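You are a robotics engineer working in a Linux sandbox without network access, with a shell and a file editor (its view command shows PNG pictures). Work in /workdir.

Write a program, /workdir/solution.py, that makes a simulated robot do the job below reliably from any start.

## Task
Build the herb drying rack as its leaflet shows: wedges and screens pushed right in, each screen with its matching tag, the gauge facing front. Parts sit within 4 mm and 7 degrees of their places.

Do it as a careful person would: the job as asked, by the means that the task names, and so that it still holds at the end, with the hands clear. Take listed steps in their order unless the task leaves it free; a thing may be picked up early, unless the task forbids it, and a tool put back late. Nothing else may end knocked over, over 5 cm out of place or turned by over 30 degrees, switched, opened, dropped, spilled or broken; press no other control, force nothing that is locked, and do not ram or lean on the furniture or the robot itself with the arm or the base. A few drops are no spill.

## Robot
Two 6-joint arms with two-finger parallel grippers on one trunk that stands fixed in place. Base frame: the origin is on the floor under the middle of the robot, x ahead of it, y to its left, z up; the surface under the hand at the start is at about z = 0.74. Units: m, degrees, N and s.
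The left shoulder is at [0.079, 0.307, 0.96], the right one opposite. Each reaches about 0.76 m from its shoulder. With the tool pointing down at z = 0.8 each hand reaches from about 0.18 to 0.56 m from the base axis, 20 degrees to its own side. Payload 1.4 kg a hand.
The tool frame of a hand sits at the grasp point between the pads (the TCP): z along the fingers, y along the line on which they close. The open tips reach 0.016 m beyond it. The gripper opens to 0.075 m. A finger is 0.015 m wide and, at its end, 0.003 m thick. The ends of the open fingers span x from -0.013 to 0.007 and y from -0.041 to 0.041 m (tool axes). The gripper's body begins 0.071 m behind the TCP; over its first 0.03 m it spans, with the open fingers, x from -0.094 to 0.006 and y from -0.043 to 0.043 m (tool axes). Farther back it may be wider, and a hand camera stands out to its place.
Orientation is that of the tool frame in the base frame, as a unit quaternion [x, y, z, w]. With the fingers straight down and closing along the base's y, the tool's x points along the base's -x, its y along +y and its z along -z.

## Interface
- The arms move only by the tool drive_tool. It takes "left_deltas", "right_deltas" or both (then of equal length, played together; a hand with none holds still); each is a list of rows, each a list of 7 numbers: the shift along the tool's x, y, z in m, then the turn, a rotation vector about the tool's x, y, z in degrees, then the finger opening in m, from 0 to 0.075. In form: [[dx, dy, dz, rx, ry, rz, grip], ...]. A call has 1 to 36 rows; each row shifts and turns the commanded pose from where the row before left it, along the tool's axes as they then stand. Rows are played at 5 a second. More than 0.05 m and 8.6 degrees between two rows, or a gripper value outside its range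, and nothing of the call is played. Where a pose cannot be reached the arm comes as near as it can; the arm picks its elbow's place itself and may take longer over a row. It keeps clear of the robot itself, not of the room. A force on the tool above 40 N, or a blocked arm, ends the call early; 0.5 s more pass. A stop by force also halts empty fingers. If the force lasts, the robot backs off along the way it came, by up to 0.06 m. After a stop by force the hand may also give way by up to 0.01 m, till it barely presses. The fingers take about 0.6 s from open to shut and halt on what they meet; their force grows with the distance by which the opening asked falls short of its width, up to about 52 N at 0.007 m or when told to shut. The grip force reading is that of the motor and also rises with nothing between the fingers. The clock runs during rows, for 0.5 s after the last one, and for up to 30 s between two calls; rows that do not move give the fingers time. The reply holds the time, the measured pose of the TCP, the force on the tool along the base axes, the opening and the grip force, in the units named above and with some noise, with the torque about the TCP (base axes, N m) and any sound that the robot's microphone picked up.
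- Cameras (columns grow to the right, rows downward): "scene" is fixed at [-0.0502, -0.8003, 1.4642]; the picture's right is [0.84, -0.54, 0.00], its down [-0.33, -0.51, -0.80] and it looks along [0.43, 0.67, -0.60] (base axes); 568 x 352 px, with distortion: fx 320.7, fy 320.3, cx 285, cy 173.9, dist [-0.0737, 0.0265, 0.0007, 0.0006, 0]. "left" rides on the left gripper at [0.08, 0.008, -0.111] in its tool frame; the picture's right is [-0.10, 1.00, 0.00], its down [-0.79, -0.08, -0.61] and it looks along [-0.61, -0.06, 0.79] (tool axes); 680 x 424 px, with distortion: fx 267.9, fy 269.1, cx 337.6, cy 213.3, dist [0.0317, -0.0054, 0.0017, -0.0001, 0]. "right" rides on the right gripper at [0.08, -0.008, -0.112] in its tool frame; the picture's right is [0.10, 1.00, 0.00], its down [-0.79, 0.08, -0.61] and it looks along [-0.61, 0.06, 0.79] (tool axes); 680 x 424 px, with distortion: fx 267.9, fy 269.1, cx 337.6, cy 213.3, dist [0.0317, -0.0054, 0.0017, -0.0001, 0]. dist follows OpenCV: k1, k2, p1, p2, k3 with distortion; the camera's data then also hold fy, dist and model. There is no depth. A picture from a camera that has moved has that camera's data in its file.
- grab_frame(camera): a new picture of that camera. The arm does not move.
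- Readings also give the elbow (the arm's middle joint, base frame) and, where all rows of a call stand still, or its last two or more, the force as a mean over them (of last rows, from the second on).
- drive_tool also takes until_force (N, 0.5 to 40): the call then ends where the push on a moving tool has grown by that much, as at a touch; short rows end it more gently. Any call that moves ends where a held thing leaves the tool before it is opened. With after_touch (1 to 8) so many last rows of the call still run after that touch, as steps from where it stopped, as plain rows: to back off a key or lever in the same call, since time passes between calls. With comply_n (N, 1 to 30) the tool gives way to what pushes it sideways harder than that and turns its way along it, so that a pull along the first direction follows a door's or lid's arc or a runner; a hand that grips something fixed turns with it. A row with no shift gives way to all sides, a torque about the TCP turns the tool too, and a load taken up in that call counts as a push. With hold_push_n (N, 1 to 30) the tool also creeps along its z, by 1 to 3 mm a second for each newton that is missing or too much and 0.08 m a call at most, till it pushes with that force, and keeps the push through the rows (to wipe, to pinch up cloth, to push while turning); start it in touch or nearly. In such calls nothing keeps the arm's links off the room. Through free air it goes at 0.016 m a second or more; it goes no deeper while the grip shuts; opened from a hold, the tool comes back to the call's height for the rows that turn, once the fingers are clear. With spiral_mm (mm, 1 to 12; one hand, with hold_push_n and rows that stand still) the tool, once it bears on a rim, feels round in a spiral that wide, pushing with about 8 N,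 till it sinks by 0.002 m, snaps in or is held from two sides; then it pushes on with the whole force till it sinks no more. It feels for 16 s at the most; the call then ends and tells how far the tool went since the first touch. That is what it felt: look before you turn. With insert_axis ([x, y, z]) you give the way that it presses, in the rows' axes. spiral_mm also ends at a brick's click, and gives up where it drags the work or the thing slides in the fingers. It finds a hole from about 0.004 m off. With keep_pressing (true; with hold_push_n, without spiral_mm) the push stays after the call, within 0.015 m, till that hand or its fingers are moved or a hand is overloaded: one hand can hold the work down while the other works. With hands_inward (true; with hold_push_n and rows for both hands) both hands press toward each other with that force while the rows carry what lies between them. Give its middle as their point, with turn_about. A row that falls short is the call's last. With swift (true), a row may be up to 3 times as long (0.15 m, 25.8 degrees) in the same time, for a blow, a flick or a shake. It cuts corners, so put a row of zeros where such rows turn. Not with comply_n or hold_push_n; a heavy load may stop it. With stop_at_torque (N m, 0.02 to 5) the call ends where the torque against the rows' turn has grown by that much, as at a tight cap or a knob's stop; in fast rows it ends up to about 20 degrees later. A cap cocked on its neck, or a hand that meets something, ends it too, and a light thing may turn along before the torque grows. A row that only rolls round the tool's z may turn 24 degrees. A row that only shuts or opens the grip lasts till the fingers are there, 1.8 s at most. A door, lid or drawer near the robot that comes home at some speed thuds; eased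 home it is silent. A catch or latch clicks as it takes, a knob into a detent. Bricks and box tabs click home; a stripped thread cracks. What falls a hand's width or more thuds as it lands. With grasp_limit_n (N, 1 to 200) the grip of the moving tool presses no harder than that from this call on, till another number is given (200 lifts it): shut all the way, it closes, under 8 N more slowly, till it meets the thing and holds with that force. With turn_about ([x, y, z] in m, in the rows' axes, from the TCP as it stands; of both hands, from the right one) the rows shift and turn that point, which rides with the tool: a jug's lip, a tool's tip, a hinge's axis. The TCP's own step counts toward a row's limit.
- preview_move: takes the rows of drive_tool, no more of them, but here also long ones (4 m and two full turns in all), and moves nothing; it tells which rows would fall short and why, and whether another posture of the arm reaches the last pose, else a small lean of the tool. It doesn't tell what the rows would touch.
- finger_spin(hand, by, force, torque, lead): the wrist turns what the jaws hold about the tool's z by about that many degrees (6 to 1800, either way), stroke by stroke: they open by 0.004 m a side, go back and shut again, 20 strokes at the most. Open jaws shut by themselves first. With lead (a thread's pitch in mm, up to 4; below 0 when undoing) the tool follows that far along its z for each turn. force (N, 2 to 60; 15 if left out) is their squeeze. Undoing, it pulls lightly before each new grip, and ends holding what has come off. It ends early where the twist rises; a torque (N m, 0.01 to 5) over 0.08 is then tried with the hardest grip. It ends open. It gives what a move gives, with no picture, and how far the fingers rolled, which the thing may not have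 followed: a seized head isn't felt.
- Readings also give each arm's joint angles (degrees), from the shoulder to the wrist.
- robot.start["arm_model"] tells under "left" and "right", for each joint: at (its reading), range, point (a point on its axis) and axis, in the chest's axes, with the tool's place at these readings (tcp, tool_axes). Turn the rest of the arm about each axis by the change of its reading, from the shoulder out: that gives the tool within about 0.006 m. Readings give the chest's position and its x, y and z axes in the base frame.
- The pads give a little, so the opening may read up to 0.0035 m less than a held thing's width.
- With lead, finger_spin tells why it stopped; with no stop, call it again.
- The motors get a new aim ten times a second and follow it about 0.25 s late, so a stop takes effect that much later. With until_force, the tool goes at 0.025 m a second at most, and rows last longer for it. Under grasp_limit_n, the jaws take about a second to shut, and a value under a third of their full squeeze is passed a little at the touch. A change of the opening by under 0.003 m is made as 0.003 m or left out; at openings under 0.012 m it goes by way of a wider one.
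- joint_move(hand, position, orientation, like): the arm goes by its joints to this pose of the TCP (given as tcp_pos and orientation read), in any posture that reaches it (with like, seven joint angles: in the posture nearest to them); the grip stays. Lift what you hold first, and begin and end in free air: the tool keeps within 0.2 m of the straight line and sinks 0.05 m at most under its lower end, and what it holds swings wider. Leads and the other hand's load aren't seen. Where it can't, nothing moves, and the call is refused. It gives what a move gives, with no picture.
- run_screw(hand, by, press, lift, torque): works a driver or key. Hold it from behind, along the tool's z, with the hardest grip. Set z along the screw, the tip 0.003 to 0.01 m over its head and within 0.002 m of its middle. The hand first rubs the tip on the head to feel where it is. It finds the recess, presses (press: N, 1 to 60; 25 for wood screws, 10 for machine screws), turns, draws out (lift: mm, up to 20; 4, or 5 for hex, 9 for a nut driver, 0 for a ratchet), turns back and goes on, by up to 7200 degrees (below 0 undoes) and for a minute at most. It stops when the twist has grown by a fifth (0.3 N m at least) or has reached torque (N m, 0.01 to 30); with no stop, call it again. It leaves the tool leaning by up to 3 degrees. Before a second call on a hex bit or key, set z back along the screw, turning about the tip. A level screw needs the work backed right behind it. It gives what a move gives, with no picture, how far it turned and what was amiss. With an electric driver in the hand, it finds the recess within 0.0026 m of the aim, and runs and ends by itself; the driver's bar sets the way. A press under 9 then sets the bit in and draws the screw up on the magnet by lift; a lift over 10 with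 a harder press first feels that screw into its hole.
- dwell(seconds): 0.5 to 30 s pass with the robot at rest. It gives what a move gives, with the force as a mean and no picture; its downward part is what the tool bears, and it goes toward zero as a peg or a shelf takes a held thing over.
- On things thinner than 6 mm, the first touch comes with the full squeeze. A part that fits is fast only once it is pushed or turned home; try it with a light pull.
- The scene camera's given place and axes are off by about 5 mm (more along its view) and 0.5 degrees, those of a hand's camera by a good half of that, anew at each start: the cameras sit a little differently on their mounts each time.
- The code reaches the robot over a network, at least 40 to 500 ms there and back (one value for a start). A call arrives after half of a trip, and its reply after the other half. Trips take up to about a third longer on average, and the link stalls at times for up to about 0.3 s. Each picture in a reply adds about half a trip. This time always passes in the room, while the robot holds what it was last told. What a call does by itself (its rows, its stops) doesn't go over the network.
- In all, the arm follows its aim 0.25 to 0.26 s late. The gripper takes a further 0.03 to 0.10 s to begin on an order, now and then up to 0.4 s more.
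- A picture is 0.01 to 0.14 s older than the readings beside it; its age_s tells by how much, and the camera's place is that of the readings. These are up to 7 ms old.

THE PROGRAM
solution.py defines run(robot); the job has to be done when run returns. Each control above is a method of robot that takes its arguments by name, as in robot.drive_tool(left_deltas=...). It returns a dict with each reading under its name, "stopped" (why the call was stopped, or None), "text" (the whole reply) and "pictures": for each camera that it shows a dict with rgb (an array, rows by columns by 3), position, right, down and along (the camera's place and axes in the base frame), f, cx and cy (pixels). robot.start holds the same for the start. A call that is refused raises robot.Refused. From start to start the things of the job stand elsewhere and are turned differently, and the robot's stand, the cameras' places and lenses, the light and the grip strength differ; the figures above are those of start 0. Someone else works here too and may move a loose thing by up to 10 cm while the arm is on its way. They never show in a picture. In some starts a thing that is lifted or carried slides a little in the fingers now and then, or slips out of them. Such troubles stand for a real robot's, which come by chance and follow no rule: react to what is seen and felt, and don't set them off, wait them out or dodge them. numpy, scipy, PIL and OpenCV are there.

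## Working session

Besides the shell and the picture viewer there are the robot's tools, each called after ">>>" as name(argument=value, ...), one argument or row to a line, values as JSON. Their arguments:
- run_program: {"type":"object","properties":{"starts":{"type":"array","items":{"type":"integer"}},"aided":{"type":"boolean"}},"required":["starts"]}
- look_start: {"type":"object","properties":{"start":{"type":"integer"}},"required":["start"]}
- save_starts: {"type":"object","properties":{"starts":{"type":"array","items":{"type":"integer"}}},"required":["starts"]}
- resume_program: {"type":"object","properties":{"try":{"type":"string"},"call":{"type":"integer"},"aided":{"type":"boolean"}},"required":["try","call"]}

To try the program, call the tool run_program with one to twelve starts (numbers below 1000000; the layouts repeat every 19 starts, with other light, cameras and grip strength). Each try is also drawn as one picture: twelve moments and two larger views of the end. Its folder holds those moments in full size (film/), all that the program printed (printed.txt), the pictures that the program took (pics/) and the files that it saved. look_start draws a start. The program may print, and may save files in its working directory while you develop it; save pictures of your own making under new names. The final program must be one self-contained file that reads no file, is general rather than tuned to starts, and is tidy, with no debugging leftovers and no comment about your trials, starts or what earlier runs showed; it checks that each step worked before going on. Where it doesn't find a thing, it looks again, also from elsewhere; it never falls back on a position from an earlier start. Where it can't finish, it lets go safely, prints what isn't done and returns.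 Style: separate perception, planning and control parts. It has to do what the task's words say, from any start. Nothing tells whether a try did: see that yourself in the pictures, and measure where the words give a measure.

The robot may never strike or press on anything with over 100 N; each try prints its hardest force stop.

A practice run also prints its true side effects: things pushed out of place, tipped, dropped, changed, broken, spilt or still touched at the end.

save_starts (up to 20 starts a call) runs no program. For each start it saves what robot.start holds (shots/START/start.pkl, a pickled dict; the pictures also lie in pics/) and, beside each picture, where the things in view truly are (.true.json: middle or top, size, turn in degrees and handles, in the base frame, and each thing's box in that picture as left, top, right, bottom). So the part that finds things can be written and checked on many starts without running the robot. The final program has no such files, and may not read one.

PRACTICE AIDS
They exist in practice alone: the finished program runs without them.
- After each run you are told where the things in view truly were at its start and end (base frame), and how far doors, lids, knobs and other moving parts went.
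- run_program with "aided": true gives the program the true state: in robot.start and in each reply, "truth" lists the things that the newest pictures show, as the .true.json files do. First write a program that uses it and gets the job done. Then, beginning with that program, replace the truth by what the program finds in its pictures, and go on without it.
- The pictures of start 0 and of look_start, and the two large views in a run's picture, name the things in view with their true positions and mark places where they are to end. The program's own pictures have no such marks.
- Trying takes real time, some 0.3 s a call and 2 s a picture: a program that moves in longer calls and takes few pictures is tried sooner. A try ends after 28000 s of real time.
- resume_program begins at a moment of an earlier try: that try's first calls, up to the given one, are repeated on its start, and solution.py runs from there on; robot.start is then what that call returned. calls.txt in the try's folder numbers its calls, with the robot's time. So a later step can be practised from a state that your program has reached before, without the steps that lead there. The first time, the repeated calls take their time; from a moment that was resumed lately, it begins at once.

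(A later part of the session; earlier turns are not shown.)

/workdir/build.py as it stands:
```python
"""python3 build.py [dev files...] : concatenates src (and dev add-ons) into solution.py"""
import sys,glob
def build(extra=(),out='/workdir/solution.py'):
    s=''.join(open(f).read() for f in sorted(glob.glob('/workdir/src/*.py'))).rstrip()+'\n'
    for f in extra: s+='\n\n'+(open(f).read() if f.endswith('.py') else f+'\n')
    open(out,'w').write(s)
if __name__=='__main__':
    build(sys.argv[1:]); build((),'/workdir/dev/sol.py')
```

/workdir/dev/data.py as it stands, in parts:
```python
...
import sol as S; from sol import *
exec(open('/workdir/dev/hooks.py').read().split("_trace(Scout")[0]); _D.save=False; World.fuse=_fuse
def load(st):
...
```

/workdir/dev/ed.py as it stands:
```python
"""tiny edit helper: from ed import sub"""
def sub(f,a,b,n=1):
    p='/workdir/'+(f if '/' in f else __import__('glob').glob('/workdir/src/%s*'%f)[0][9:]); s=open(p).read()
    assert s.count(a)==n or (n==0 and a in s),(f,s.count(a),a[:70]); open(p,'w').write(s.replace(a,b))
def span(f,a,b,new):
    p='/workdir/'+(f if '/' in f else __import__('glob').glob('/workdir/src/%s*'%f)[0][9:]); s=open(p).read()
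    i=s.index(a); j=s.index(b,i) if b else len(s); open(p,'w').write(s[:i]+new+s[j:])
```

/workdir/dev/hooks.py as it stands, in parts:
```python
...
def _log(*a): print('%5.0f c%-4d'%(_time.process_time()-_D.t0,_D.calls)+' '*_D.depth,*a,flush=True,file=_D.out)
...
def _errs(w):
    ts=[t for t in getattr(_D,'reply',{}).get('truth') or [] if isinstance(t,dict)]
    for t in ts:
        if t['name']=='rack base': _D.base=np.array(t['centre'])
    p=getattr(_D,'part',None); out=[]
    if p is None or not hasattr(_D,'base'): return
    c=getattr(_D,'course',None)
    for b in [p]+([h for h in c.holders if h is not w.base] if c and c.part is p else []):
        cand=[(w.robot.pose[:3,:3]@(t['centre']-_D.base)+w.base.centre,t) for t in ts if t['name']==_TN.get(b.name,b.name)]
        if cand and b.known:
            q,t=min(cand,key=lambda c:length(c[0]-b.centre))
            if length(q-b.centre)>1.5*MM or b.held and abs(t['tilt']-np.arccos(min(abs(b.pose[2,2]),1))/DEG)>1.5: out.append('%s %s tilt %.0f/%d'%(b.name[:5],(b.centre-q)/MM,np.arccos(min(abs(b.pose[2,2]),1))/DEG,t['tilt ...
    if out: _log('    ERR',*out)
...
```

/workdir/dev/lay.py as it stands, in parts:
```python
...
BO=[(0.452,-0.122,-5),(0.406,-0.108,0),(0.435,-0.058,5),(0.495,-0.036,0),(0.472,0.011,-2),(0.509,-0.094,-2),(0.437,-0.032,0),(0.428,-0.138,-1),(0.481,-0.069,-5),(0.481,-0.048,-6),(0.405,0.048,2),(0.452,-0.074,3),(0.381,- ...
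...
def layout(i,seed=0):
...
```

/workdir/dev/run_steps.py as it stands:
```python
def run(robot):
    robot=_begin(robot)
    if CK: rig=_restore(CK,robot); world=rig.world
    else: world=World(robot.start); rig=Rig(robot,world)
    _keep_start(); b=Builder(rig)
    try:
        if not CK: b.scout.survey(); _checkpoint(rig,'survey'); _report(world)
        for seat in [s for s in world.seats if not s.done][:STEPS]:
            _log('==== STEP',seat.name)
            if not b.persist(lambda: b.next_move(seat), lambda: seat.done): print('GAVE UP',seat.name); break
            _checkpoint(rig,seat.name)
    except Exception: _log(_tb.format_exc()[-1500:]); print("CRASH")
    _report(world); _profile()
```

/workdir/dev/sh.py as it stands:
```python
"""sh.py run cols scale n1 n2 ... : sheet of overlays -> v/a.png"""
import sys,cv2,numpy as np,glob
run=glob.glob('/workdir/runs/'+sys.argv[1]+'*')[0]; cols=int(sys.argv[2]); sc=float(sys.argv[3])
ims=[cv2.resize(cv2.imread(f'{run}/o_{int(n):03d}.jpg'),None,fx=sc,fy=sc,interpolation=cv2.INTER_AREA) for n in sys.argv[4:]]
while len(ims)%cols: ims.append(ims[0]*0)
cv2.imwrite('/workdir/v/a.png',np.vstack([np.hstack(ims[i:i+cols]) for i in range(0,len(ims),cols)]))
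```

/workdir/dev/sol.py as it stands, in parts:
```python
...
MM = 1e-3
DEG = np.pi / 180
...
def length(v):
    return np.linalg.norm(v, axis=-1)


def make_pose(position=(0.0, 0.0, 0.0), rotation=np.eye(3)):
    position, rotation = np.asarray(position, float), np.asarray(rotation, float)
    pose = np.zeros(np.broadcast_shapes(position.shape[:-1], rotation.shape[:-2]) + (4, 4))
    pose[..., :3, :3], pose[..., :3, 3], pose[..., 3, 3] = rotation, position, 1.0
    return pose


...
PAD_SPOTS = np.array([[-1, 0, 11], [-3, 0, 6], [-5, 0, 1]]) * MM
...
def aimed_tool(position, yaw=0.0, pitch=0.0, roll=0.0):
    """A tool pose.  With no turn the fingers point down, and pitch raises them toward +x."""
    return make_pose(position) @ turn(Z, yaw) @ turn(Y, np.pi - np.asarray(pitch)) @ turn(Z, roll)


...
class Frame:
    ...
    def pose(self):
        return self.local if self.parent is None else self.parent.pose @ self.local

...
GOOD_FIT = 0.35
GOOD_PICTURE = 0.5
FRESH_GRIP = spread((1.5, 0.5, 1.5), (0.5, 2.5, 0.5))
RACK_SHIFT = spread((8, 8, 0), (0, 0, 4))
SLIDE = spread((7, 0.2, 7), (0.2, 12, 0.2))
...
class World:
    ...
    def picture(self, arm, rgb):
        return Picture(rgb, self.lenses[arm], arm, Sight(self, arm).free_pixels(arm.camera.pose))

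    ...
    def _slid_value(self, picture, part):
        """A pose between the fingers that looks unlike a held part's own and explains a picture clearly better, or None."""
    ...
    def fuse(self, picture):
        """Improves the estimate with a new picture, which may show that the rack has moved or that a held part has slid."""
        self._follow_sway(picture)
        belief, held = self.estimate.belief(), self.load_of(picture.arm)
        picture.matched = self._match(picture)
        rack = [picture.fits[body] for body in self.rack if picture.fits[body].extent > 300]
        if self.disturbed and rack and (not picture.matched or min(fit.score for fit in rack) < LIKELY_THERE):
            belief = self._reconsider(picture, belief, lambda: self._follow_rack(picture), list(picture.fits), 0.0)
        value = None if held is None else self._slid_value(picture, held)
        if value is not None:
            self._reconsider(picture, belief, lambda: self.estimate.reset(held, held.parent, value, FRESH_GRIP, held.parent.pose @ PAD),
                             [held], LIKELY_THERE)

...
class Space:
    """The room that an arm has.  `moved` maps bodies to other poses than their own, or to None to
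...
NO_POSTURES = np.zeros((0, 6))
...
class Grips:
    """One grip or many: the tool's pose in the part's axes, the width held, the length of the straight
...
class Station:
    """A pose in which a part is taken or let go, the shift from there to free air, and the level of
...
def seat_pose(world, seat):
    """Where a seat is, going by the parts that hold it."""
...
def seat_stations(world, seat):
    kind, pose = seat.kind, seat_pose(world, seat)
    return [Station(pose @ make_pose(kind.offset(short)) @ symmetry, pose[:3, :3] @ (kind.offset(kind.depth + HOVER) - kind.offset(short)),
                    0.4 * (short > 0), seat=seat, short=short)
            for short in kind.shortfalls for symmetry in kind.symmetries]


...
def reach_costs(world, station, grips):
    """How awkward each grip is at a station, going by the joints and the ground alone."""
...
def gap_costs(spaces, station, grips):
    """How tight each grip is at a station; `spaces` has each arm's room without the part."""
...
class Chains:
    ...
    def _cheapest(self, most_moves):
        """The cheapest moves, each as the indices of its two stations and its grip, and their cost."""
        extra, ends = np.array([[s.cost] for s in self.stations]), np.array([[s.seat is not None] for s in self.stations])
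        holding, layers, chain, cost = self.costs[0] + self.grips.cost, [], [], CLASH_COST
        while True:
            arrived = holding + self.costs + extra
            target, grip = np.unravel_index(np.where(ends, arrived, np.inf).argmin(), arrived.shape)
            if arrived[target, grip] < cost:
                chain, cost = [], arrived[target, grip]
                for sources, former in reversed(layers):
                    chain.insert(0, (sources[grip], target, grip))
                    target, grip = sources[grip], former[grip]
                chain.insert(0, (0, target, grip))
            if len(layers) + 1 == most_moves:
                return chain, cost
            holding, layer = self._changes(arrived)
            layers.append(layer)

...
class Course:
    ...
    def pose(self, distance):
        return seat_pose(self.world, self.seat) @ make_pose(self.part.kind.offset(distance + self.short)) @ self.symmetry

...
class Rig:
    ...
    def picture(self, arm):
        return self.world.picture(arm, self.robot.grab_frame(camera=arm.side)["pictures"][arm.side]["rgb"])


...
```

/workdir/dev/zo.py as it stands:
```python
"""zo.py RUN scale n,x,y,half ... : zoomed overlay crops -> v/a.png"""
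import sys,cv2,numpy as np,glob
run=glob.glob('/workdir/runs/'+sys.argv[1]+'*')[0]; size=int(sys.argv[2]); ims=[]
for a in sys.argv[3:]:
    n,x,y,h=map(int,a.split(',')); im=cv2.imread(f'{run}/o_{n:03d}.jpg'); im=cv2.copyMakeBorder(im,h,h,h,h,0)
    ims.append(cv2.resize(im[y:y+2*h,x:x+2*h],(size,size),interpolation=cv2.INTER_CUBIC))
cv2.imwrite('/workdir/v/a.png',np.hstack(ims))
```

```bash
cd /workdir && ./lg 026 160 | head -150
```

```text
c122 ==== STEP right wedge
c122 plan wedge r13 c0.70 (-158.0 -361.6 24.4|-58.9 -26.1 0.7) > (68.6 -42.4 244.4|-0.3 -25.3 -0.0) short 19
c122 plan wedge r13 c1.11 (-24.5 -446.8 17.2|30.9 -25.2 -0.3) > (68.3 -42.4 249.7|-0.3 -25.3 -0.0) short 19
c122 take wedge
c125 pic 37 right OK 1.05 wedw 0.99/0.4/344
c126 settle err [-0. 0.1 -0.1] f [-0.2, 1.2, 1.2] 
c127 width 13.3 force 53
c128 settle err [-1.2 0.9 -2.7] f [0.6, 0.2, -1.8] 
c129 pic 38 right OK 1.05 wedw 0.94/0.3/256
c129 ERR wedge [0. 0.3 0. ] tilt 3/1
c129 insert wedge
c131 travel err [-1.9 0.5 -0.5] f [-0.8, -1.2, -0.1] 
c132 pic 39 right OK 0.74 wedw 0.89/0.6/260
c132 ERR wedge [-1.4 -1.3 0.9] tilt 1/1
c132 observe 
c134 pic 40 left OK 0.87 wedw 0.60/0.5/200
c134 in hand moved [-1. -0.1 1.3 -0.4 1.2 -0.2]
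c134 seek 
c143 settle err [ 0.8 -0.5 -0.6] f [1.3, 0.7, 1.7] rem 6.5/5 side [ 0.8 -0. -0.5 0.8 -0. -0.6]
c144 glide err [ 0.8 -1.4 0.4] f [1.9, 1.3, 2.8] rem -10.3/5 side [ 0.8 -0. 0.8 0.8 -0. 0.7]
c145 pic 41 left OK 0.82 wedw 0.69/0.5/74
c145 LEAN -8.9
c145 ERR wedge [ 0.5 -1.7 0.1] tilt 1/2
c145 -> True
c145 advance 
c146 relax err [-0.3 0.8 -0. ] f [0.9, 0.8, 1.9] rem 0.9/5 side [ 1.2 -0. 0.6 1. -0. -0.4]
c149 pic 42 right OK 0.79 wedw 0.74/0.5/261
c149 LEAN -0.5
c149 sits_right wedge
c151 pic 43 right OK 0.80 wedw 0.95/0.6/272
c151 -> False
c151 SEATED right wedge off (-19.6 0.4 0.3|2.0 1.4 1.9) nominal (-19.5 -0.1 0.6|1.9 1.4 1.9)
c151 plan push wedge r48 c0.75 (68.3 -56.4 246.0|-0.1 -25.2 -0.0) > (68.8 -65.9 245.7|-0.0 -25.2 -0.1) short 0
c151 squeeze_home wedge
c154 pic 44 right OK 0.80 wedw 0.84/0.5/301
c156 settle err [ 0. -0.2 0.8] f [-1.0, -0.5, 0.9] 
c157 width 21.1 force 52
c159 settle err [ 0.2 0.3 -0.2] f [-4.2, -0.6, 0.6] 
c162 sits_right wedge
c164 pic 45 right OK 0.93 wedw 1.05/0.8/311
c164 -> True
c164 SEATED right wedge off (-0.9 0.2 -0.0|0.1 0.3 0.9) nominal (-1.7 -0.3 0.3|0.1 0.1 0.9)
c164 ==== STEP left wedge
c164 plan wedge r14 c1.41 (-24.5 -435.8 11.9|-59.5 -50.2 0.3) > (73.9 33.9 245.1|90.0 -49.7 -0.0) short 19
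c164 take wedge
c167 pic 46 right OK 1.02 wedw 1.30/0.2/133
c167 ERR wedge [ 2.4 -1.5 -0.2] tilt 0/0
c170 settle err [ 0.2 -0. -0.6] f [0.0, -1.0, -0.6] 
c171 width 13.0 force 52
c172 settle err [ 0.6 0.3 -1.6] f [-0.3, -1.3, -0.7] 
c173 pic 47 right OK 1.05 wedw 1.37/0.1/108
c173 in hand moved [-0.1 -0.4 -1. 0.1 3.2 0.1]
c173 ERR wedge [ 1.3 -0.6 0.1] tilt 3/0
c173 insert wedge
c175 travel err [-1.2 -0.1 -2.8] f [1.0, 0.2, 0.9] 
c176 pic 48 right OK 0.55 sidf 0.12/0.2/925 wedw 0.97/-0.1/36
c176 LEAN -1.5
c176 ERR wedge [-0.1 1.2 -0. ] tilt 1/3
c176 observe 
c178 pic 49 left OK 0.95 wedw 0.83/0.6/251 lavt 0.36/-0.1/106
c178 in hand moved [ 0.3 -0.1 -0.5 0.3 -1.7 0.5]
c178 ERR wedge [0.1 0.3 0.4] tilt 1/3
c178 seek 
c179 settle err [-0.6 0.6 0.1] f [1.7, 0.0, 0.3] rem 6.4/5 side [-0.6 -0. 0.3 -0.6 -0. 0.2]
c180 glide err [-2. -2.6 0.7] f [1.9, -1.4, 2.5] rem -7.2/5 side [-1.6 -0. 1. -1.7 -0. 1. ]
c181 pic 50 left OK 0.91 wedw 0.77/0.8/221 lavt 0.34/-0.1/106
c181 LEAN 9.9
c181 ERR wedge [-1.5 -0.4 0.3] tilt 0/2
c182 stir err [-0. -0.1 -0.3] f [0.3, -0.3, 0.1] rem 1.7/5 side [ 0.3 -0. -0.1 0.3 -0. -0.1]
c183 pic 51 left OK 0.93 wedw 0.83/0.6/176 lavt 0.33/-0.1/106
c183 ERR wedge [-1.5 -0.7 0.2] tilt 3/1 side [-1.2 -1.2 -0. ] tilt 3/3
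c183 -> True
c183 advance 
c184 relax err [ 0.1 -0.5 -0.1] f [1.7, 0.2, 1.5] rem 1.3/5 side [ 0.6 -0. -0.2 0.5 -0. -0.1]
c187 pic 52 right OK 0.77 sidf -0.17/-0.2/263 wedw 1.20/0.4/182
c187 LEAN 0.9
c187 ERR wedge [-0.5 1.4 0.8] tilt 1/1
c187 sits_right wedge
c189 pic 53 right OK 0.82 wedw 0.89/0.7/263
c189 LEAN -0.4
c189 -> False
c189 SEATED left wedge off (-19.2 -0.2 0.5|3.0 -0.9 0.4) nominal (-20.3 0.5 0.8|3.1 -1.1 0.3)
c189 plan push wedge r48 c0.90 (63.5 55.2 244.1|-0.2 -40.2 0.3) > (64.2 66.1 243.8|-0.1 -40.2 -0.1) short 0
c189 squeeze_home wedge
c189 park left
c193 pic 54 right OK 0.86 wedw 0.62/0.5/295
c197 settle err [ 0.1 -0.8 -0.4] f [5.0, 3.8, 2.4] 
c198 width 21.1 force 52
c207 settle err [-0.6 0.6 -2. ] f [-2.2, -1.2, -2.6] 
c210 sits_right wedge
c212 pic 55 right OK 0.74 wedw 0.83/0.9/424
c212 ERR wedge [-1.8 0.1 0.5] tilt 1/0
c212 -> True
c212 SEATED left wedge off (-1.2 -0.1 0.0|1.1 0.3 -0.8) nominal (-1.5 0.6 0.6|1.2 0.2 -0.8)
c212 ==== STEP nettle screen
c212 plan nettle screen r14 c0.94 (-137.2 -205.0 21.9|-0.0 -15.1 -0.0) > (-25.7 -0.5 70.6|0.2 -15.2 0.0) short 25
c212 take nettle screen
c215 pic 56 right OK 0.84 nets 1.03/0.7/1271 chas 0.34/-0.1/238
c216 settle err [-0.2 -0.4 0.3] f [-0.3, 0.0, 0.6] 
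c217 width 15.2 force 52
c218 settle err [-2.6 0.2 -2.7] f [0.1, -0.6, -1.0] 
c219 pic 57 right OK 0.85 nets 1.01/0.6/1210
c219 ERR nettl [ 0.7 -1.3 -0.3] tilt 0/0
c219 insert nettle screen
c220 travel err [-0.7 -0.1 -0.9] f [-1.1, -1.0, -0.7] 
c221 pic 58 right OK 0.93 nets 1.16/0.5/1195
c221 observe 
c223 pic 59 left OK 0.93 nets 0.73/0.3/1056
c223 seek 
c225 settle err [ 0.6 -0. -0.3] f [-0.6, 0.3, -0.9] rem 77.6/76 side [ 0. -0.4 -0. 0.4 -0.4 -0.1]
c226 glide err [5.8 2.2 1.3] f [1.2, 1.0, -0.5] rem 67.3/76 side [-0. 2.2 3.5 0.6 2.2 4.6]
c226 -> True
c226 advance 
c227 glide err [6.5 0.9 1.9] f [-1.2, 0.7, -0.7] rem 35.6/76 side [-0. 0.7 5. 0.7 0.7 5.7]
c228 glide err [6.5 0.6 1. ] f [-1.8, -1.1, -0.8] rem 4.1/76 side [-0. 0.2 5. 1. 0.2 5.9]
c229 glide err [6.4 0.1 2. ] f [-2.0, 0.0, -0.4] rem -6.4/76 side [-0. -0.3 5.3 1. -0.3 6.2]
c230 relax err [-2.2 -0.6 -2.4] f [1.2, 1.2, 0.2] rem -4.5/76 side [-0. -1.3 2.8 0.9 -1.3 3.4]
c233 pic 60 right OK 0.83 racb 0.31/-0.4/490 nets 0.90/0.6/1262
c233 sits_right nettle screen
c235 pic 61 right OK 0.78 racb 0.22/0.1/485 nets 0.86/0.6/1334
c235 -> False
c235 SEATED nettle screen off (-19.3 -1.6 0.0|-0.2 0.1 0.0) nominal (-19.6 -1.9 0.2|-0.1 0.1 0.1)
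c235 plan push nettle screen l14 c0.19 (-18.4 -1.9 56.1|-0.2 -65.0 0.2) > (0.8 -0.5 56.0|0.0 -65.1 0.1) short 0
c235 push_home nettle screen
c235 park right
c239 pic 62 left OK 0.78 nets 1.16/-0.1/1218
c243 settle err [ 0.1 -0.7 0.3] f [1.2, -1.4, 0.1] 
c244 width 15.2 force 52
c245 pic 63 left OK 0.76 nets 0.95/0.2/1273
c245 advance 
c246 glide err [1.1 0.1 0.9] f [-2.6, 1.8, -0.3] rem -0.9/101 side [ 0.3 0.6 0.6 -0. 0.6 0.9]
c247 glide err [1.6 0.6 1. ] f [-4.0, 2.1, -0.8] rem -1.1/101 side [ 0.9 1.5 1.1 -0. 1.5 1.4]
c248 relax err [-1.6 -1.2 -1.1] f [0.6, 0.9, 1.5] rem -0.4/101 side [ 0.2 0.1 -0.1 -0. 0.1 0.4]
c251 pic 64 left OK 0.71 nets 0.98/0.2/1206 chas 0.33/-0.1/1139
c251 sits_right nettle screen
c253 pic 65 left OK 0.85 racb 0.66/-0.9/256 nets 0.85/0.7/1254 chas 0.46/-0.3/340
c253 LEAN 1.1
c253 -> True
c253 SEATED nettle screen off (-1.0 -0.6 0.0|0.1 -0.1 -0.1) nominal (-1.3 -0.5 0.2|0.1 -0.0 -0.1)
c253 ==== STEP nettle tag
c253 plan nettle tag l4 c3.86 (-115.1 337.7 36.3|-90.1 -14.9 0.2) > (-70.1 5.6 31.4|-35.5 -15.0 0.0) short 0
c253 take nettle tag
c256 pic 66 left OK 0.98 nett 0.78/-0.4/213
c256 ERR nettl [-2.3 -0.7 -0.2] tilt 0/0
c257 settle err [ 0.4 -1.3 -0.1] f [-0.3, 0.2, 0.8] 
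c258 width 3.1 force 52
c259 settle err [-0.8 0.2 -3.5] f [2.8, -1.1, -0.4] 
c260 pic 67 left OK 1.00 nett 1.03/-0.7/55
c260 in hand moved [ -3. -0. -2.5 -0. -16.6 -0. ]
c260 ERR nettl [-1.8 -6.2 3.4] tilt 16/0
```

```bash
cd /workdir && ./lg 026 160 | tail -n +151 | head -90; ls runs/026_start0/ck*
```

```text
c260 set_down nettle tag
c260 !! Setback the nettle tag has shifted in the fingers
c260 recover 
c261 plan nettle tag l4 c0.00 (-115.9 337.1 57.5|-90.3 -14.8 0.2) > (-115.9 337.1 57.5|-90.3 -14.8 0.2) short 0
c261 set_down nettle tag
c262 travel err [-1.7 -0.2 -4.6] f [-0.2, 0.1, 0.2] 
c263 pic 68 left OK 0.97 nett 1.14/-0.2/47
c263 ERR nettl [-1.5 -6. 4.4] tilt 17/0
c268 settle err [-0.2 -0.3 -0.5] f [-1.1, 0.0, -0.5] 
c269 glide err [-0.8 0.3 -0.2] f [-0.5, -0.8, 0.4] 
c270 relax err [ 0.9 -1.6 -1.2] f [2.7, 1.1, -0.2] 
c273 pic 69 left OK 0.98 nett 1.00/-0.6/194
c273 ERR nettl [-0.9 -8.5 25.4] tilt 17/0
c273 plan nettle tag r4 c3.62 (-113.1 320.9 58.6|88.6 -43.2 3.1) > (-90.4 -346.5 25.6|25.4 -60.0 -0.0) short 0
c273 take nettle tag
c274 park left
c278 pic 70 right OK 1.07 nett 0.37/-0.9/191
c278 ERR nettl [-0.9 -8.5 25.4] tilt 17/0
c278 !! Setback the nettle tag isn't where it was
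c278 recover 
c279 locate nettle tag [nettle tag]
c279 search nettle tag
c279 park right
c280 scan 0.1300
c282 pic 71 left OK 0.97 
c284 pic 72 left OK 0.90 
c284 find nettle tag 0.1300
c284 examine nettle tag (-115.0 334.0 5.0|0.0 0.0 0.0)
c286 pic 73 left OK 1.00 
c288 pic 74 left OK 0.94 
c288 -> True
c288 -> True
c288 plan nettle tag l4 c3.89 (-114.7 335.4 36.6|-89.2 0.3 0.0) > (-42.5 94.9 32.0|-88.0 0.0 0.0) short 0
c288 take nettle tag
c291 pic 75 left OK 1.01 nett 0.80/-0.1/218
c291 ERR nettl [-2.3 -0.5 -0.6] tilt 0/0
c293 settle err [-0.3 -0.7 -0.6] f [-0.1, -0.1, -0.4] 
c294 width 3.1 force 52
c296 settle err [-0.4 -0.1 0.1] f [1.4, 0.1, -2.1] 
c297 pic 76 left OK 0.98 nett 0.89/-0.6/110
c297 ERR nettl [-2.5 -0.6 -0.5] tilt 0/0
c297 set_down nettle tag
c298 travel err [-0.2 -0.9 0.8] f [-1.7, 0.8, 0.4] 
c299 pic 77 left OK 1.01 nett 1.09/0.2/111
c299 LEAN -0.2
c299 in hand moved [ 0.4 0. -0.1 -0.1 -1.3 -0.1]
c304 settle err [ 0.3 -0.6 -0.2] f [5.8, -5.6, -0.7] 
c305 glide err [-1.2 -1. -0.3] f [4.5, -5.2, 0.8] 
c306 relax err [-0.2 -2. 0.2] f [5.4, -5.5, 0.8] 
c309 pic 78 left OK 1.01 nett 1.10/-0.0/227
c309 board (453.7 -121.0 752.0|-4.7 0.0 0.0)
c309 {'choose': (7, 11), 'plan_path': (31, 3), 'picture': (42, 2), 'fuse': (42, 29), 'take': (6, 9), 'ranked_views': (14, 6), 'observe': (3, 5), 'seek': 
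runs/026_start0/ck_left_wedge_c212.pkl
runs/026_start0/ck_nettle_screen_c253.pkl
runs/026_start0/ck_right_wedge_c164.pkl
```

```bash
cd /workdir && python3 dev/sh.py 026 2 0.8 65 66 67 69
```

```text
(no output)
```

View /workdir/v/a.png

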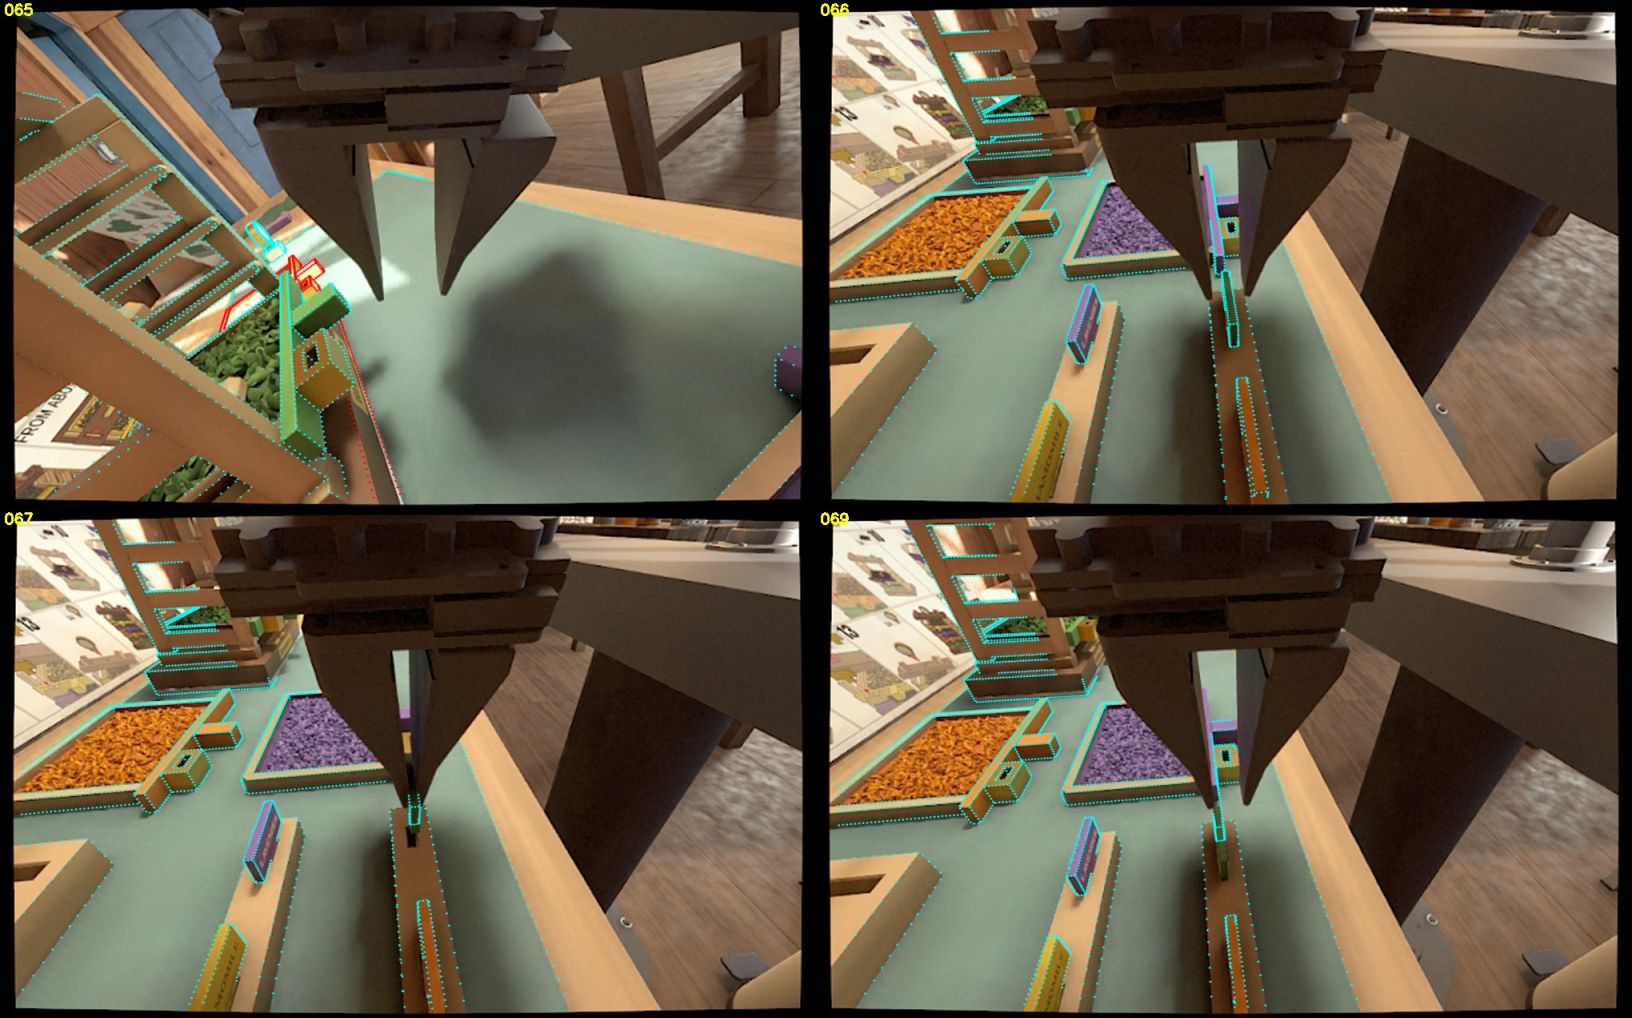

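```bash
cd /workdir/dev && cat g1.py lay.py | head -70
```

```text
from lay import *
def show(tr):
    out=[]
    while tr:
        out.append('%s%d %s>%s%s'%(tr.arm.side[0],tr.grip.width/MM,ps(tr.source.pose@tr.grip.tool@turn(Y,np.pi)).split('|')[1][:-1],ps(tr.target.pose@tr.grip.tool@turn(Y,np.pi)).split('|')[1][:-1],' short' if tr.target.short else ''))
        if not tr.target.seat: out.append('AIR' if tr.target.in_air else 'down z%.0f'%tr.target.pose[2,2])
        tr=tr.onward
    return ' | '.join(out)
if __name__=='__main__':
  for i in map(int,sys.argv[2:]):
    w=layout(i,int(sys.argv[1]))
    for seat in w.seats:
        t0=time.time()
        cands=[p for p in w.parts if p.kind is seat.kind and p.seat is None]
        plans=[(plan_transfer(w,p,seat),p) for p in cands]; plans=[x for x in plans if x[0]]
        tr,p=min(plans,key=lambda x:x[0].cost) if plans else (None,cands[0])
        p.value=seat_pose(w,seat); p.seat=seat; seat.part=p
        if len(sys.argv)==3 or tr is None or tr.onward or tr.cost>1.7: print('%2d %-14s %.0fs'%(i,seat.name[:14],time.time()-t0),'NONE' if tr is None else 'c%.1f '%tr.cost+show(tr),flush=True)
"""true layouts as worlds"""
import json,pickle,time,sys,numpy as np
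import sol as S; from sol import *
BO=[(0.452,-0.122,-5),(0.406,-0.108,0),(0.435,-0.058,5),(0.495,-0.036,0),(0.472,0.011,-2),(0.509,-0.094,-2),(0.437,-0.032,0),(0.428,-0.138,-1),(0.481,-0.069,-5),(0.481,-0.048,-6),(0.405,0.048,2),(0.452,-0.074,3),(0.381,-0.126,-5),(0.473,-0.136,-4),(0.445,0.069,1),(0.402,-0.023,0),(0.399,-0.049,6),(0.484,-0.04,-7),(0.414,0,-6)]
def ps(T):
    e=Rotation.from_matrix(T[:3,:3]).as_euler('ZYX',degrees=True); return '(%.0f %.0f %.0f|%.0f %.0f %.0f)'%(*(T[:3,3]/MM),*e)
def layout(i,seed=0):
    rng=np.random.default_rng(seed); w=World(pickle.load(open(f'/workdir/shots/{i}/start.pkl','rb'))); w.rng=rng
    B=make_pose([BO[i][0],BO[i][1],0.752])@turn(Z,BO[i][2]*DEG); w.robot.value=invert(B); w.searching=False
    if seed:
        for a in w.arms: a.value=a.value+JOINT_ERROR_SPREAD*rng.normal(size=24)
    T={}
    for c in ['scene','left','right']:
        for t in json.load(open(f'/workdir/shots/{i}/pics/000_{c}.true.json'))['things']: T[(t['name'],tuple(t['centre']))]=t
    T=list(T.values()); used={}
    for p in w.parts:
        k=used[p.name]=used.get(p.name,-1)+1; p.known=True
        ts=[t for t in T if p.name in t['name']]
        if 'frame' in p.name or 'tag' in p.name: p.value=HOLDER_POSES[p.name][k]; continue
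        if k>=len(ts):
            print('missing',i,p.name); p.value=shift_mm(*{'wedge':(-50,-330,0),'calendula screen':(82,205,0),'lavender screen':(-78,205,0),'chamomile screen':(82,-205,0)}[p.name]); continue
        t=ts[k]; yaw=(t['yaw']+90-BO[i][2])*DEG; R=turn(Z,yaw+(np.pi/2 if p.name in('top bar','wedge') and 0 else 0))
        if p.name=='top bar': R=turn(Z,yaw)
        if p.name=='wedge': R=turn(Z,yaw-np.pi/2)@turn(X,t['tilt']*DEG)
        if p.name=='gauge' and t['tilt']: R=R@turn(X,t['tilt']*DEG)
        c=place_of(invert(B),np.array(t['centre'])); p.value=make_pose(c)@R@make_pose(-p.shape.centre)
        if not(p.name=='gauge' and abs(t['centre'][2]-0.788)<0.001): p.value=Ground(w,p).dropped(p.shape.probes,p.value[None])[0]
    return w
```

```bash
cd /workdir/dev && export OMP_NUM_THREADS=1 OPENBLAS_NUM_THREADS=1; cat > g4.py <<'E'
from lay import *
def rng_(a,ok):
    out=[];s=None
    for v,o in zip([*a,None],[*ok,False]):
        if o and s is None: s=v
        if not o and s is not None: out.append('%d..%d'%(s,last)); s=None
        last=v
    return ','.join(out) or '-'
for i in range(19):
    w=layout(i); line='%2d %s'%(i,BO[i])
    for seat in w.seats:
        p=[p for p in w.parts if p.kind is seat.kind and p.seat is None][0]
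        if seat.name in('nettle tag','calendula tag'):
            line+='\n    '+seat.name[:3]
            for name,yaw,width,ai in (('lY',0,36,0),('lX',-90,4,0),('lX+',90,4,0),('rY',0,36,1),('rX',90,4,1)):
                a=np.arange(-60,95,5); tools=aimed_tool(np.array([0,0,22])*MM,yaw*DEG,a*DEG)@make_pose(-PAD_SPOTS[0]); n=len(a)
                g=Grips(tools,np.full(n,width*MM),np.full(n,0.02),np.zeros(n),np.full(n,ai))
                sp=[Space(w,arm,{p:None},NO_POSTURES) for arm in w.arms]; r=[]
                for st in (Station(p.pose,0.015*Z),seat_stations(w,seat)[0]):
                    r.append(rng_(a,np.isfinite(reach_costs(w,st,g)+gap_costs(sp,st,g))))
                line+='  %s %s > %s'%(name,*r)
        p.value=seat_pose(w,seat); p.seat=seat; seat.part=p
    print(line)
E
python3 g4.py | grep -v missing
```

```text
 0 (0.452, -0.122, -5)
    net  lY -30..50 > 55..75  lX -40..55 > -  lX+ -35..30 > -  rY 65..65 > 55..75  rX 30..50 > -
    cal  lY -30..50 > 45..90  lX -40..30 > -  lX+ -20..45 > -  rY - > 45..85  rX 45..50 > -
 1 (0.406, -0.108, 0)
    net  lY -35..20 > 55..75  lX -40..55 > -  lX+ -35..20 > -  rY - > 55..75  rX 25..50 > -
    cal  lY -35..20 > 45..90  lX -40..30 > -  lX+ -20..35 > -  rY - > 45..85  rX 40..50 > -
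 2 (0.435, -0.058, 5)
    net  lY -35..20 > 55..75  lX -40..50 > -  lX+ -35..20 > -  rY - > 55..75  rX 35..50 > -
    cal  lY -35..20 > 45..90  lX -40..30 > -  lX+ -15..35 > -  rY - > 45..85  rX 50..50 > -
 3 (0.495, -0.036, 0)
    net  lY -25..55 > 55..75  lX -40..45 > -  lX+ -35..40 > -  rY - > 55..75  rX - > -
    cal  lY -25..60 > 45..90  lX -40..30 > -  lX+ -15..50 > -  rY - > 45..90  rX - > -
 4 (0.472, 0.011, -2)
    net  lY -30..55 > 55..75  lX -35..30 > -  lX+ -35..55 > -  rY - > 55..75  rX - > -
    cal  lY -25..65 > 45..85  lX -35..15 > -  lX+ -15..50 > -  rY - > 45..90  rX - > -
 5 (0.509, -0.094, -2)
    net  lY -20..60 > 55..75  lX -40..55 > -  lX+ -35..35 > -  rY - > 55..75  rX 45..50 > -
    cal  lY -20..60 > 45..90  lX -40..30 > -  lX+ -20..50 > -  rY - > 45..90  rX - > -
 6 (0.437, -0.032, 0)
    net  lY -35..20 > 55..75  lX -40..40 > -  lX+ -35..40 > -  rY - > 55..75  rX 45..50 > -
    cal  lY -35..20 > 45..85  lX -40..25 > -  lX+ -15..50 > -  rY - > 45..90  rX - > -
 7 (0.428, -0.138, -1)
    net  lY -35..20 > 55..75  lX -40..60 > -  lX+ -35..15 > -  rY - > 55..75  rX 20..50 > -
    cal  lY -35..20 > 45..90  lX -40..30 > -  lX+ -20..30 > -  rY - > 45..85  rX 35..50 > -
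 8 (0.481, -0.069, -5)
    net  lY -25..60 > 55..75  lX -40..45 > -  lX+ -35..45 > -  rY - > 55..75  rX 50..50 > -
    cal  lY -25..60 > 45..90  lX -40..30 > -  lX+ -15..50 > -  rY - > 45..90  rX - > -
 9 (0.481, -0.048, -6)
    net  lY -25..60 > 55..75  lX -40..35 > -  lX+ -35..50 > -  rY - > 55..75  rX - > -
    cal  lY -20..65 > 45..90  lX -40..25 > -  lX+ -15..50 > -  rY - > 45..90  rX - > -
10 (0.405, 0.048, 2)
    net  lY -35..20 > 55..75  lX -40..20 > -  lX+ -35..50 > -  rY - > 55..75  rX - > -
    cal  lY -35..20 > 45..85  lX -40..0 > -  lX+ -10..50 > -  rY - > 45..90  rX - > -
11 (0.452, -0.074, 3)
    net  lY -35..20 > 55..75  lX -40..50 > -  lX+ -35..25 > -  rY - > 55..75  rX 35..50 > -
    cal  lY -35..20 > 45..90  lX -40..30 > -  lX+ -20..40 > -  rY - > 45..85  rX 50..50 > -
12 (0.381, -0.126, -5)
    net  lY -35..20 > 55..75  lX -35..50 > -  lX+ -35..20 > -  rY - > 55..75  rX 20..50 > -
    cal  lY -35..20 > 45..90  lX -40..30 > -  lX+ -20..35 > -  rY - > 45..85  rX 35..50 > -
13 (0.473, -0.136, -4)
    net  lY -25..60 > 55..75  lX -40..60 > -  lX+ -35..30 > -  rY 50..65 > 55..75  rX 30..50 > -
    cal  lY -25..55 > 45..90  lX -40..30 > -  lX+ -20..40 > -  rY - > 45..85  rX 45..50 > -
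14 (0.445, 0.069, 1)
    net  lY -35..25 > 55..75  lX -40..15 > -  lX+ -35..50 > -  rY - > 55..75  rX - > -
    cal  lY -35..65 > 45..80  lX -40..0 > -  lX+ -10..50 > -  rY - > 45..90  rX - > -
15 (0.402, -0.023, 0)
    net  lY -35..20 > 55..75  lX -40..35 > -  lX+ -35..40 > -  rY - > 55..75  rX 45..50 > -
    cal  lY -35..20 > 45..85  lX -40..20 > -  lX+ -15..50 > -  rY - > 45..90  rX - > -
16 (0.399, -0.049, 6)
    net  lY -35..10 > 55..75  lX -40..45 > -  lX+ -35..20 > -  rY - > 55..75  rX 30..50 > -
    cal  lY -35..5 > 45..90  lX -40..30 > -  lX+ -15..35 > -  rY - > 45..85  rX 45..50 > -
17 (0.484, -0.04, -7)
    net  lY -20..60 > 55..75  lX -35..35 > -  lX+ -35..55 > -  rY - > 55..75  rX 55..55 > -
    cal  lY -20..65 > 45..90  lX -45..20 > -  lX+ -15..50 > -  rY - > 45..90  rX - > -
18 (0.414, 0, -6)
    net  lY -35..25 > 55..75  lX -40..20 > -  lX+ -35..50 > -  rY - > 55..75  rX - > -
    cal  lY -35..30 > 45..85  lX -40..5 > -  lX+ -15..50 > -  rY - > 45..90  rX - > -
```

```bash
cd /workdir/dev && cat > /tmp/e1.py <<'E'
from ed import *
sub('52','''            target, grip = np.unravel_index(np.where(ends, arrived, np.inf).argmin(), arrived.shape)
            if arrived[target, grip] < cost:
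''','''            target, grip = np.unravel_index(np.where(ends, arrived, np.inf).argmin(), arrived.shape)
            if ends[target] and arrived[target, grip] < cost:
''')
sub('44','value = None if held is None else self._slid_value(picture, held)','value = None if held is None or 0 < picture.fits[held].extent < TELLING_EXTENT else self._slid_value(picture, held)')
sub('44','GOOD_PICTURE = 0.5\n','GOOD_PICTURE = 0.5\nTELLING_EXTENT = 120        # pixels of edges, fewer of which can\'t tell one pose from another\n')
sub('dev/hooks.py',"'_log('    ERR',*out)" if 0 else "length(q-b.centre)>1.5*MM or b.held and abs(t['tilt']-np.arccos(min(abs(b.pose[2,2]),1))/DEG)>1.5","length(q-b.centre)>3*MM or b.held and abs(t['tilt']-np.arccos(min(abs(b.pose[2,2]),1))/DEG)>2.5")
E
PYTHONPATH=. python3 /tmp/e1.py; cd ..; python3 build.py dev/hooks.py dev/traces.py dev/run_steps.py "CK='/workdir/runs/026_start0/ck_nettle_screen_c253.pkl';STEPS=14;MOST_MOVES=8;KEEP_ALL=True"
cat > lb <<'E'
#!/bin/bash
# brief log: lb RUN [width]
d=$(ls -d /workdir/runs/$1* | head -1); grep -a "==== \|plan \|!!\|SEATED\|ERR\|UNMATCHED\|STOPPED\|TEXT\|Trace\|Error\|path \|search\|stir" $d/log.txt | cut -c7-${2:-150} | sed 's/trim \[[^]]*\] //; s/  */ /g'
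E
chmod +x lb
```

```text
(no output)
```

>>> resume_program(
  try="026_start0",
  call=253,
  aided=true,
)

```text
start 0: the program ran to its end; ended at 830 s after 70 calls; force stops 0; side effects: none; picture: runs/027_start0/film.png
truly, at the start (base frame, m): side frame middle [0.575, 0.26, 0.872], turned -95.0 degrees; side frame middle [0.57, 0.208, 0.872], turned 85.0 degrees; top bar middle [0.474, -0.455, 0.76], turned -5.0 degrees; wedge key middle [0.4, -0.573, 0.752], turned 117.0 degrees; wedge key middle [0.257, -0.479, 0.764], turned 27.0 degrees; humidity gauge middle [0.498, -0.523, 0.788], turned -95.0 degrees; nettle screen middle [0.357, -0.32, 0.76], turned -95.0 degrees; nettle tag middle [0.366, 0.22, 0.771], turned -95.0 degrees; calendula screen middle [0.551, 0.075, 0.76], turned -95.0 degrees; calendula tag middle [0.371, 0.282, 0.771], turned -95.0 degrees; lavender screen middle [0.392, 0.089, 0.76], turned -95.0 degrees; lavender tag middle [0.435, 0.214, 0.771], turned -95.0 degrees; chamomile screen middle [0.516, -0.334, 0.76], turned -95.0 degrees; chamomile tag middle [0.441, 0.276, 0.771], turned -95.0 degrees; teal work board middle [0.452, -0.122, 0.757], turned -95.0 degrees; rack base middle [0.527, -0.129, 0.765], turned -95.0 degrees
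truly, at the end (base frame, m): side frame middle [0.533, -0.059, 0.876], turned -95.0 degrees; side frame middle [0.521, -0.199, 0.876], turned 85.0 degrees; top bar middle [0.527, -0.128, 0.964], turned 85.0 degrees; wedge key middle [0.534, -0.057, 0.984], turned -95.0 degrees; wedge key middle [0.521, -0.201, 0.985], turned 86.0 degrees; humidity gauge middle [0.498, -0.523, 0.788], turned -95.0 degrees; nettle screen middle [0.51, -0.128, 0.808], turned -95.0 degrees; nettle tag middle [0.447, -0.036, 0.754], turned -76.0 degrees; calendula screen middle [0.551, 0.075, 0.76], turned -95.0 degrees; lavender screen middle [0.392, 0.089, 0.76], turned -95.0 degrees; chamomile screen middle [0.516, -0.334, 0.76], turned -95.0 degrees; teal work board middle [0.452, -0.122, 0.757], turned -95.0 degrees; rack base middle [0.527, -0.129, 0.765], turned -95.0 degrees; herb drying rack leaflet middle [0.76, -0.136, 0.873], turned -98.0 degrees
Setback: the nettle tag isn't where it was
Setback: the nettle tag has shifted in the fingers
Setback: no way was found to handle the nettle tag
Setback: no way was found to handle the nettle tag
GAVE UP nettle tag
```

```bash
cd /workdir && ./lb 027 | head -100
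```

```text
c253 ==== STEP nettle tag
c253 plan nettle tag l4 c3.72 (-115.1 334.9 36.9|-90.0 0.1 0.2) > (-110.5 76.0 32.0|4.3 -0.0 0.0) short 0
c256 !! Setback the nettle tag isn't where it was
c257 search nettle tag
c266 plan nettle tag l4 c3.68 (-115.1 338.6 35.8|89.9 29.6 -0.1) > (-139.9 62.2 31.0|-143.6 30.0 -0.0) short 0
c289 plan nettle tag r36 c1.26 (-131.1 57.1 25.9|124.6 -52.7 0.7) > (0.7 43.4 78.4|0.0 -50.2 -0.0) short 0
c303 ERR nettl [-0.7 -0.5 -0.7] tilt 7/0
c303 !! Setback the nettle tag has shifted in the fingers
c304 plan nettle tag r36 c3.36 (-132.6 57.7 48.3|125.0 -53.0 0.5) > (-30.9 78.6 26.9|18.0 -46.2 -0.2) short 0
c306 ERR nettl [-0.6 -0.3 -0.5] tilt 1/7
c313 ERR nettl [-13.7 -5.4 11.9] tilt 0/90
c313 search nettle tag
c322 plan nettle tag None
c322 !! Setback no way was found to handle the nettle tag
c323 plan nettle tag None
c323 !! Setback no way was found to handle the nettle tag
c323 {'choose': (6, 8), 'plan_path': (16, 2), 'picture': (17, 1), 'fuse': (17, 14), 'take': (3, 4), 'next_move': (8, 30), 'recover': (3, 0), 'p
```

```bash
cd /workdir && ./lg 027 130 | head -64 | grep -v "settle\|travel\|glide\|relax"; python3 dev/zo.py 027 320 66,520,390,70 71,520,380,70 72,520,370,70 75,520,390,70 76,520,370,70
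```

```text
c253 ==== STEP nettle tag
c253 plan nettle tag l4 c3.72 (-115.1 334.9 36.9|-90.0 0.1 0.2) > (-110.5 76.0 32.0|4.3 -0.0 0.0) short 0
c253 take nettle tag
c256 pic 66 left OK 0.99 nett 0.71/-0.4/218
c256 !! Setback the nettle tag isn't where it was
c256 recover 
c257 locate nettle tag [nettle tag]
c257 search nettle tag
c257 park left
c258 scan 0.1300
c260 pic 67 left OK 0.88 
c262 pic 68 left OK 0.96 
c262 find nettle tag 0.1300
c262 examine nettle tag (-112.6 348.2 20.6|-179.3 13.7 -44.6)
c264 pic 69 left OK 1.08 
c266 pic 70 left OK 1.03 
c266 -> True
c266 -> True
c266 plan nettle tag l4 c3.68 (-115.1 338.6 35.8|89.9 29.6 -0.1) > (-139.9 62.2 31.0|-143.6 30.0 -0.0) short 0
c266 take nettle tag
c268 pic 71 left OK 1.13 nett 1.01/0.1/188
c278 width 3.1 force 52
c280 pic 72 left OK 1.14 nett 1.31/0.1/50
c280 in hand moved [-0.7 -0.1 -0.7 0.1 -1. 0. ]
c280 set_down nettle tag
c283 pic 73 left OK 1.18 racb 0.24/-0.7/276 nett 1.46/0.1/50
c289 pic 74 left OK 1.29 nett 1.05/0.2/257
c289 plan nettle tag r36 c1.26 (-131.1 57.1 25.9|124.6 -52.7 0.7) > (0.7 43.4 78.4|0.0 -50.2 -0.0) short 0
c289 take nettle tag
c289 park left
c294 pic 75 right OK 0.92 nett 1.23/0.3/294
c301 width 35.0 force 52
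c303 pic 76 right OK 0.93 nett 1.02/0.2/267
c303 in hand moved [ 0. -0.1 -0.2 -0.2 -4.2 0.1]
c303 ERR nettl [-0.7 -0.5 -0.7] tilt 7/0
c303 insert nettle tag
c303 !! Setback the nettle tag has shifted in the fingers
c303 recover 
c304 plan nettle tag r36 c3.36 (-132.6 57.7 48.3|125.0 -53.0 0.5) > (-30.9 78.6 26.9|18.0 -46.2 -0.2) short 0
c304 set_down nettle tag
c306 pic 77 right OK 0.89 nett 1.10/0.3/268
c306 ERR nettl [-0.6 -0.3 -0.5] tilt 1/7
c313 pic 78 right OK 0.85 nett -0.15/-0.6/309
c313 ERR nettl [-13.7 -5.4 11.9] tilt 0/90
c313 locate nettle tag [nettle tag]
c313 search nettle tag
c313 park right
c314 scan 0.1300
c316 pic 79 left OK 0.82 
c318 pic 80 left OK 0.88 racb 0.42/-0.3/453
c318 find nettle tag 0.1300
c318 examine nettle tag (-26.5 80.7 1.9|-159.0 -89.8 0.0)
```

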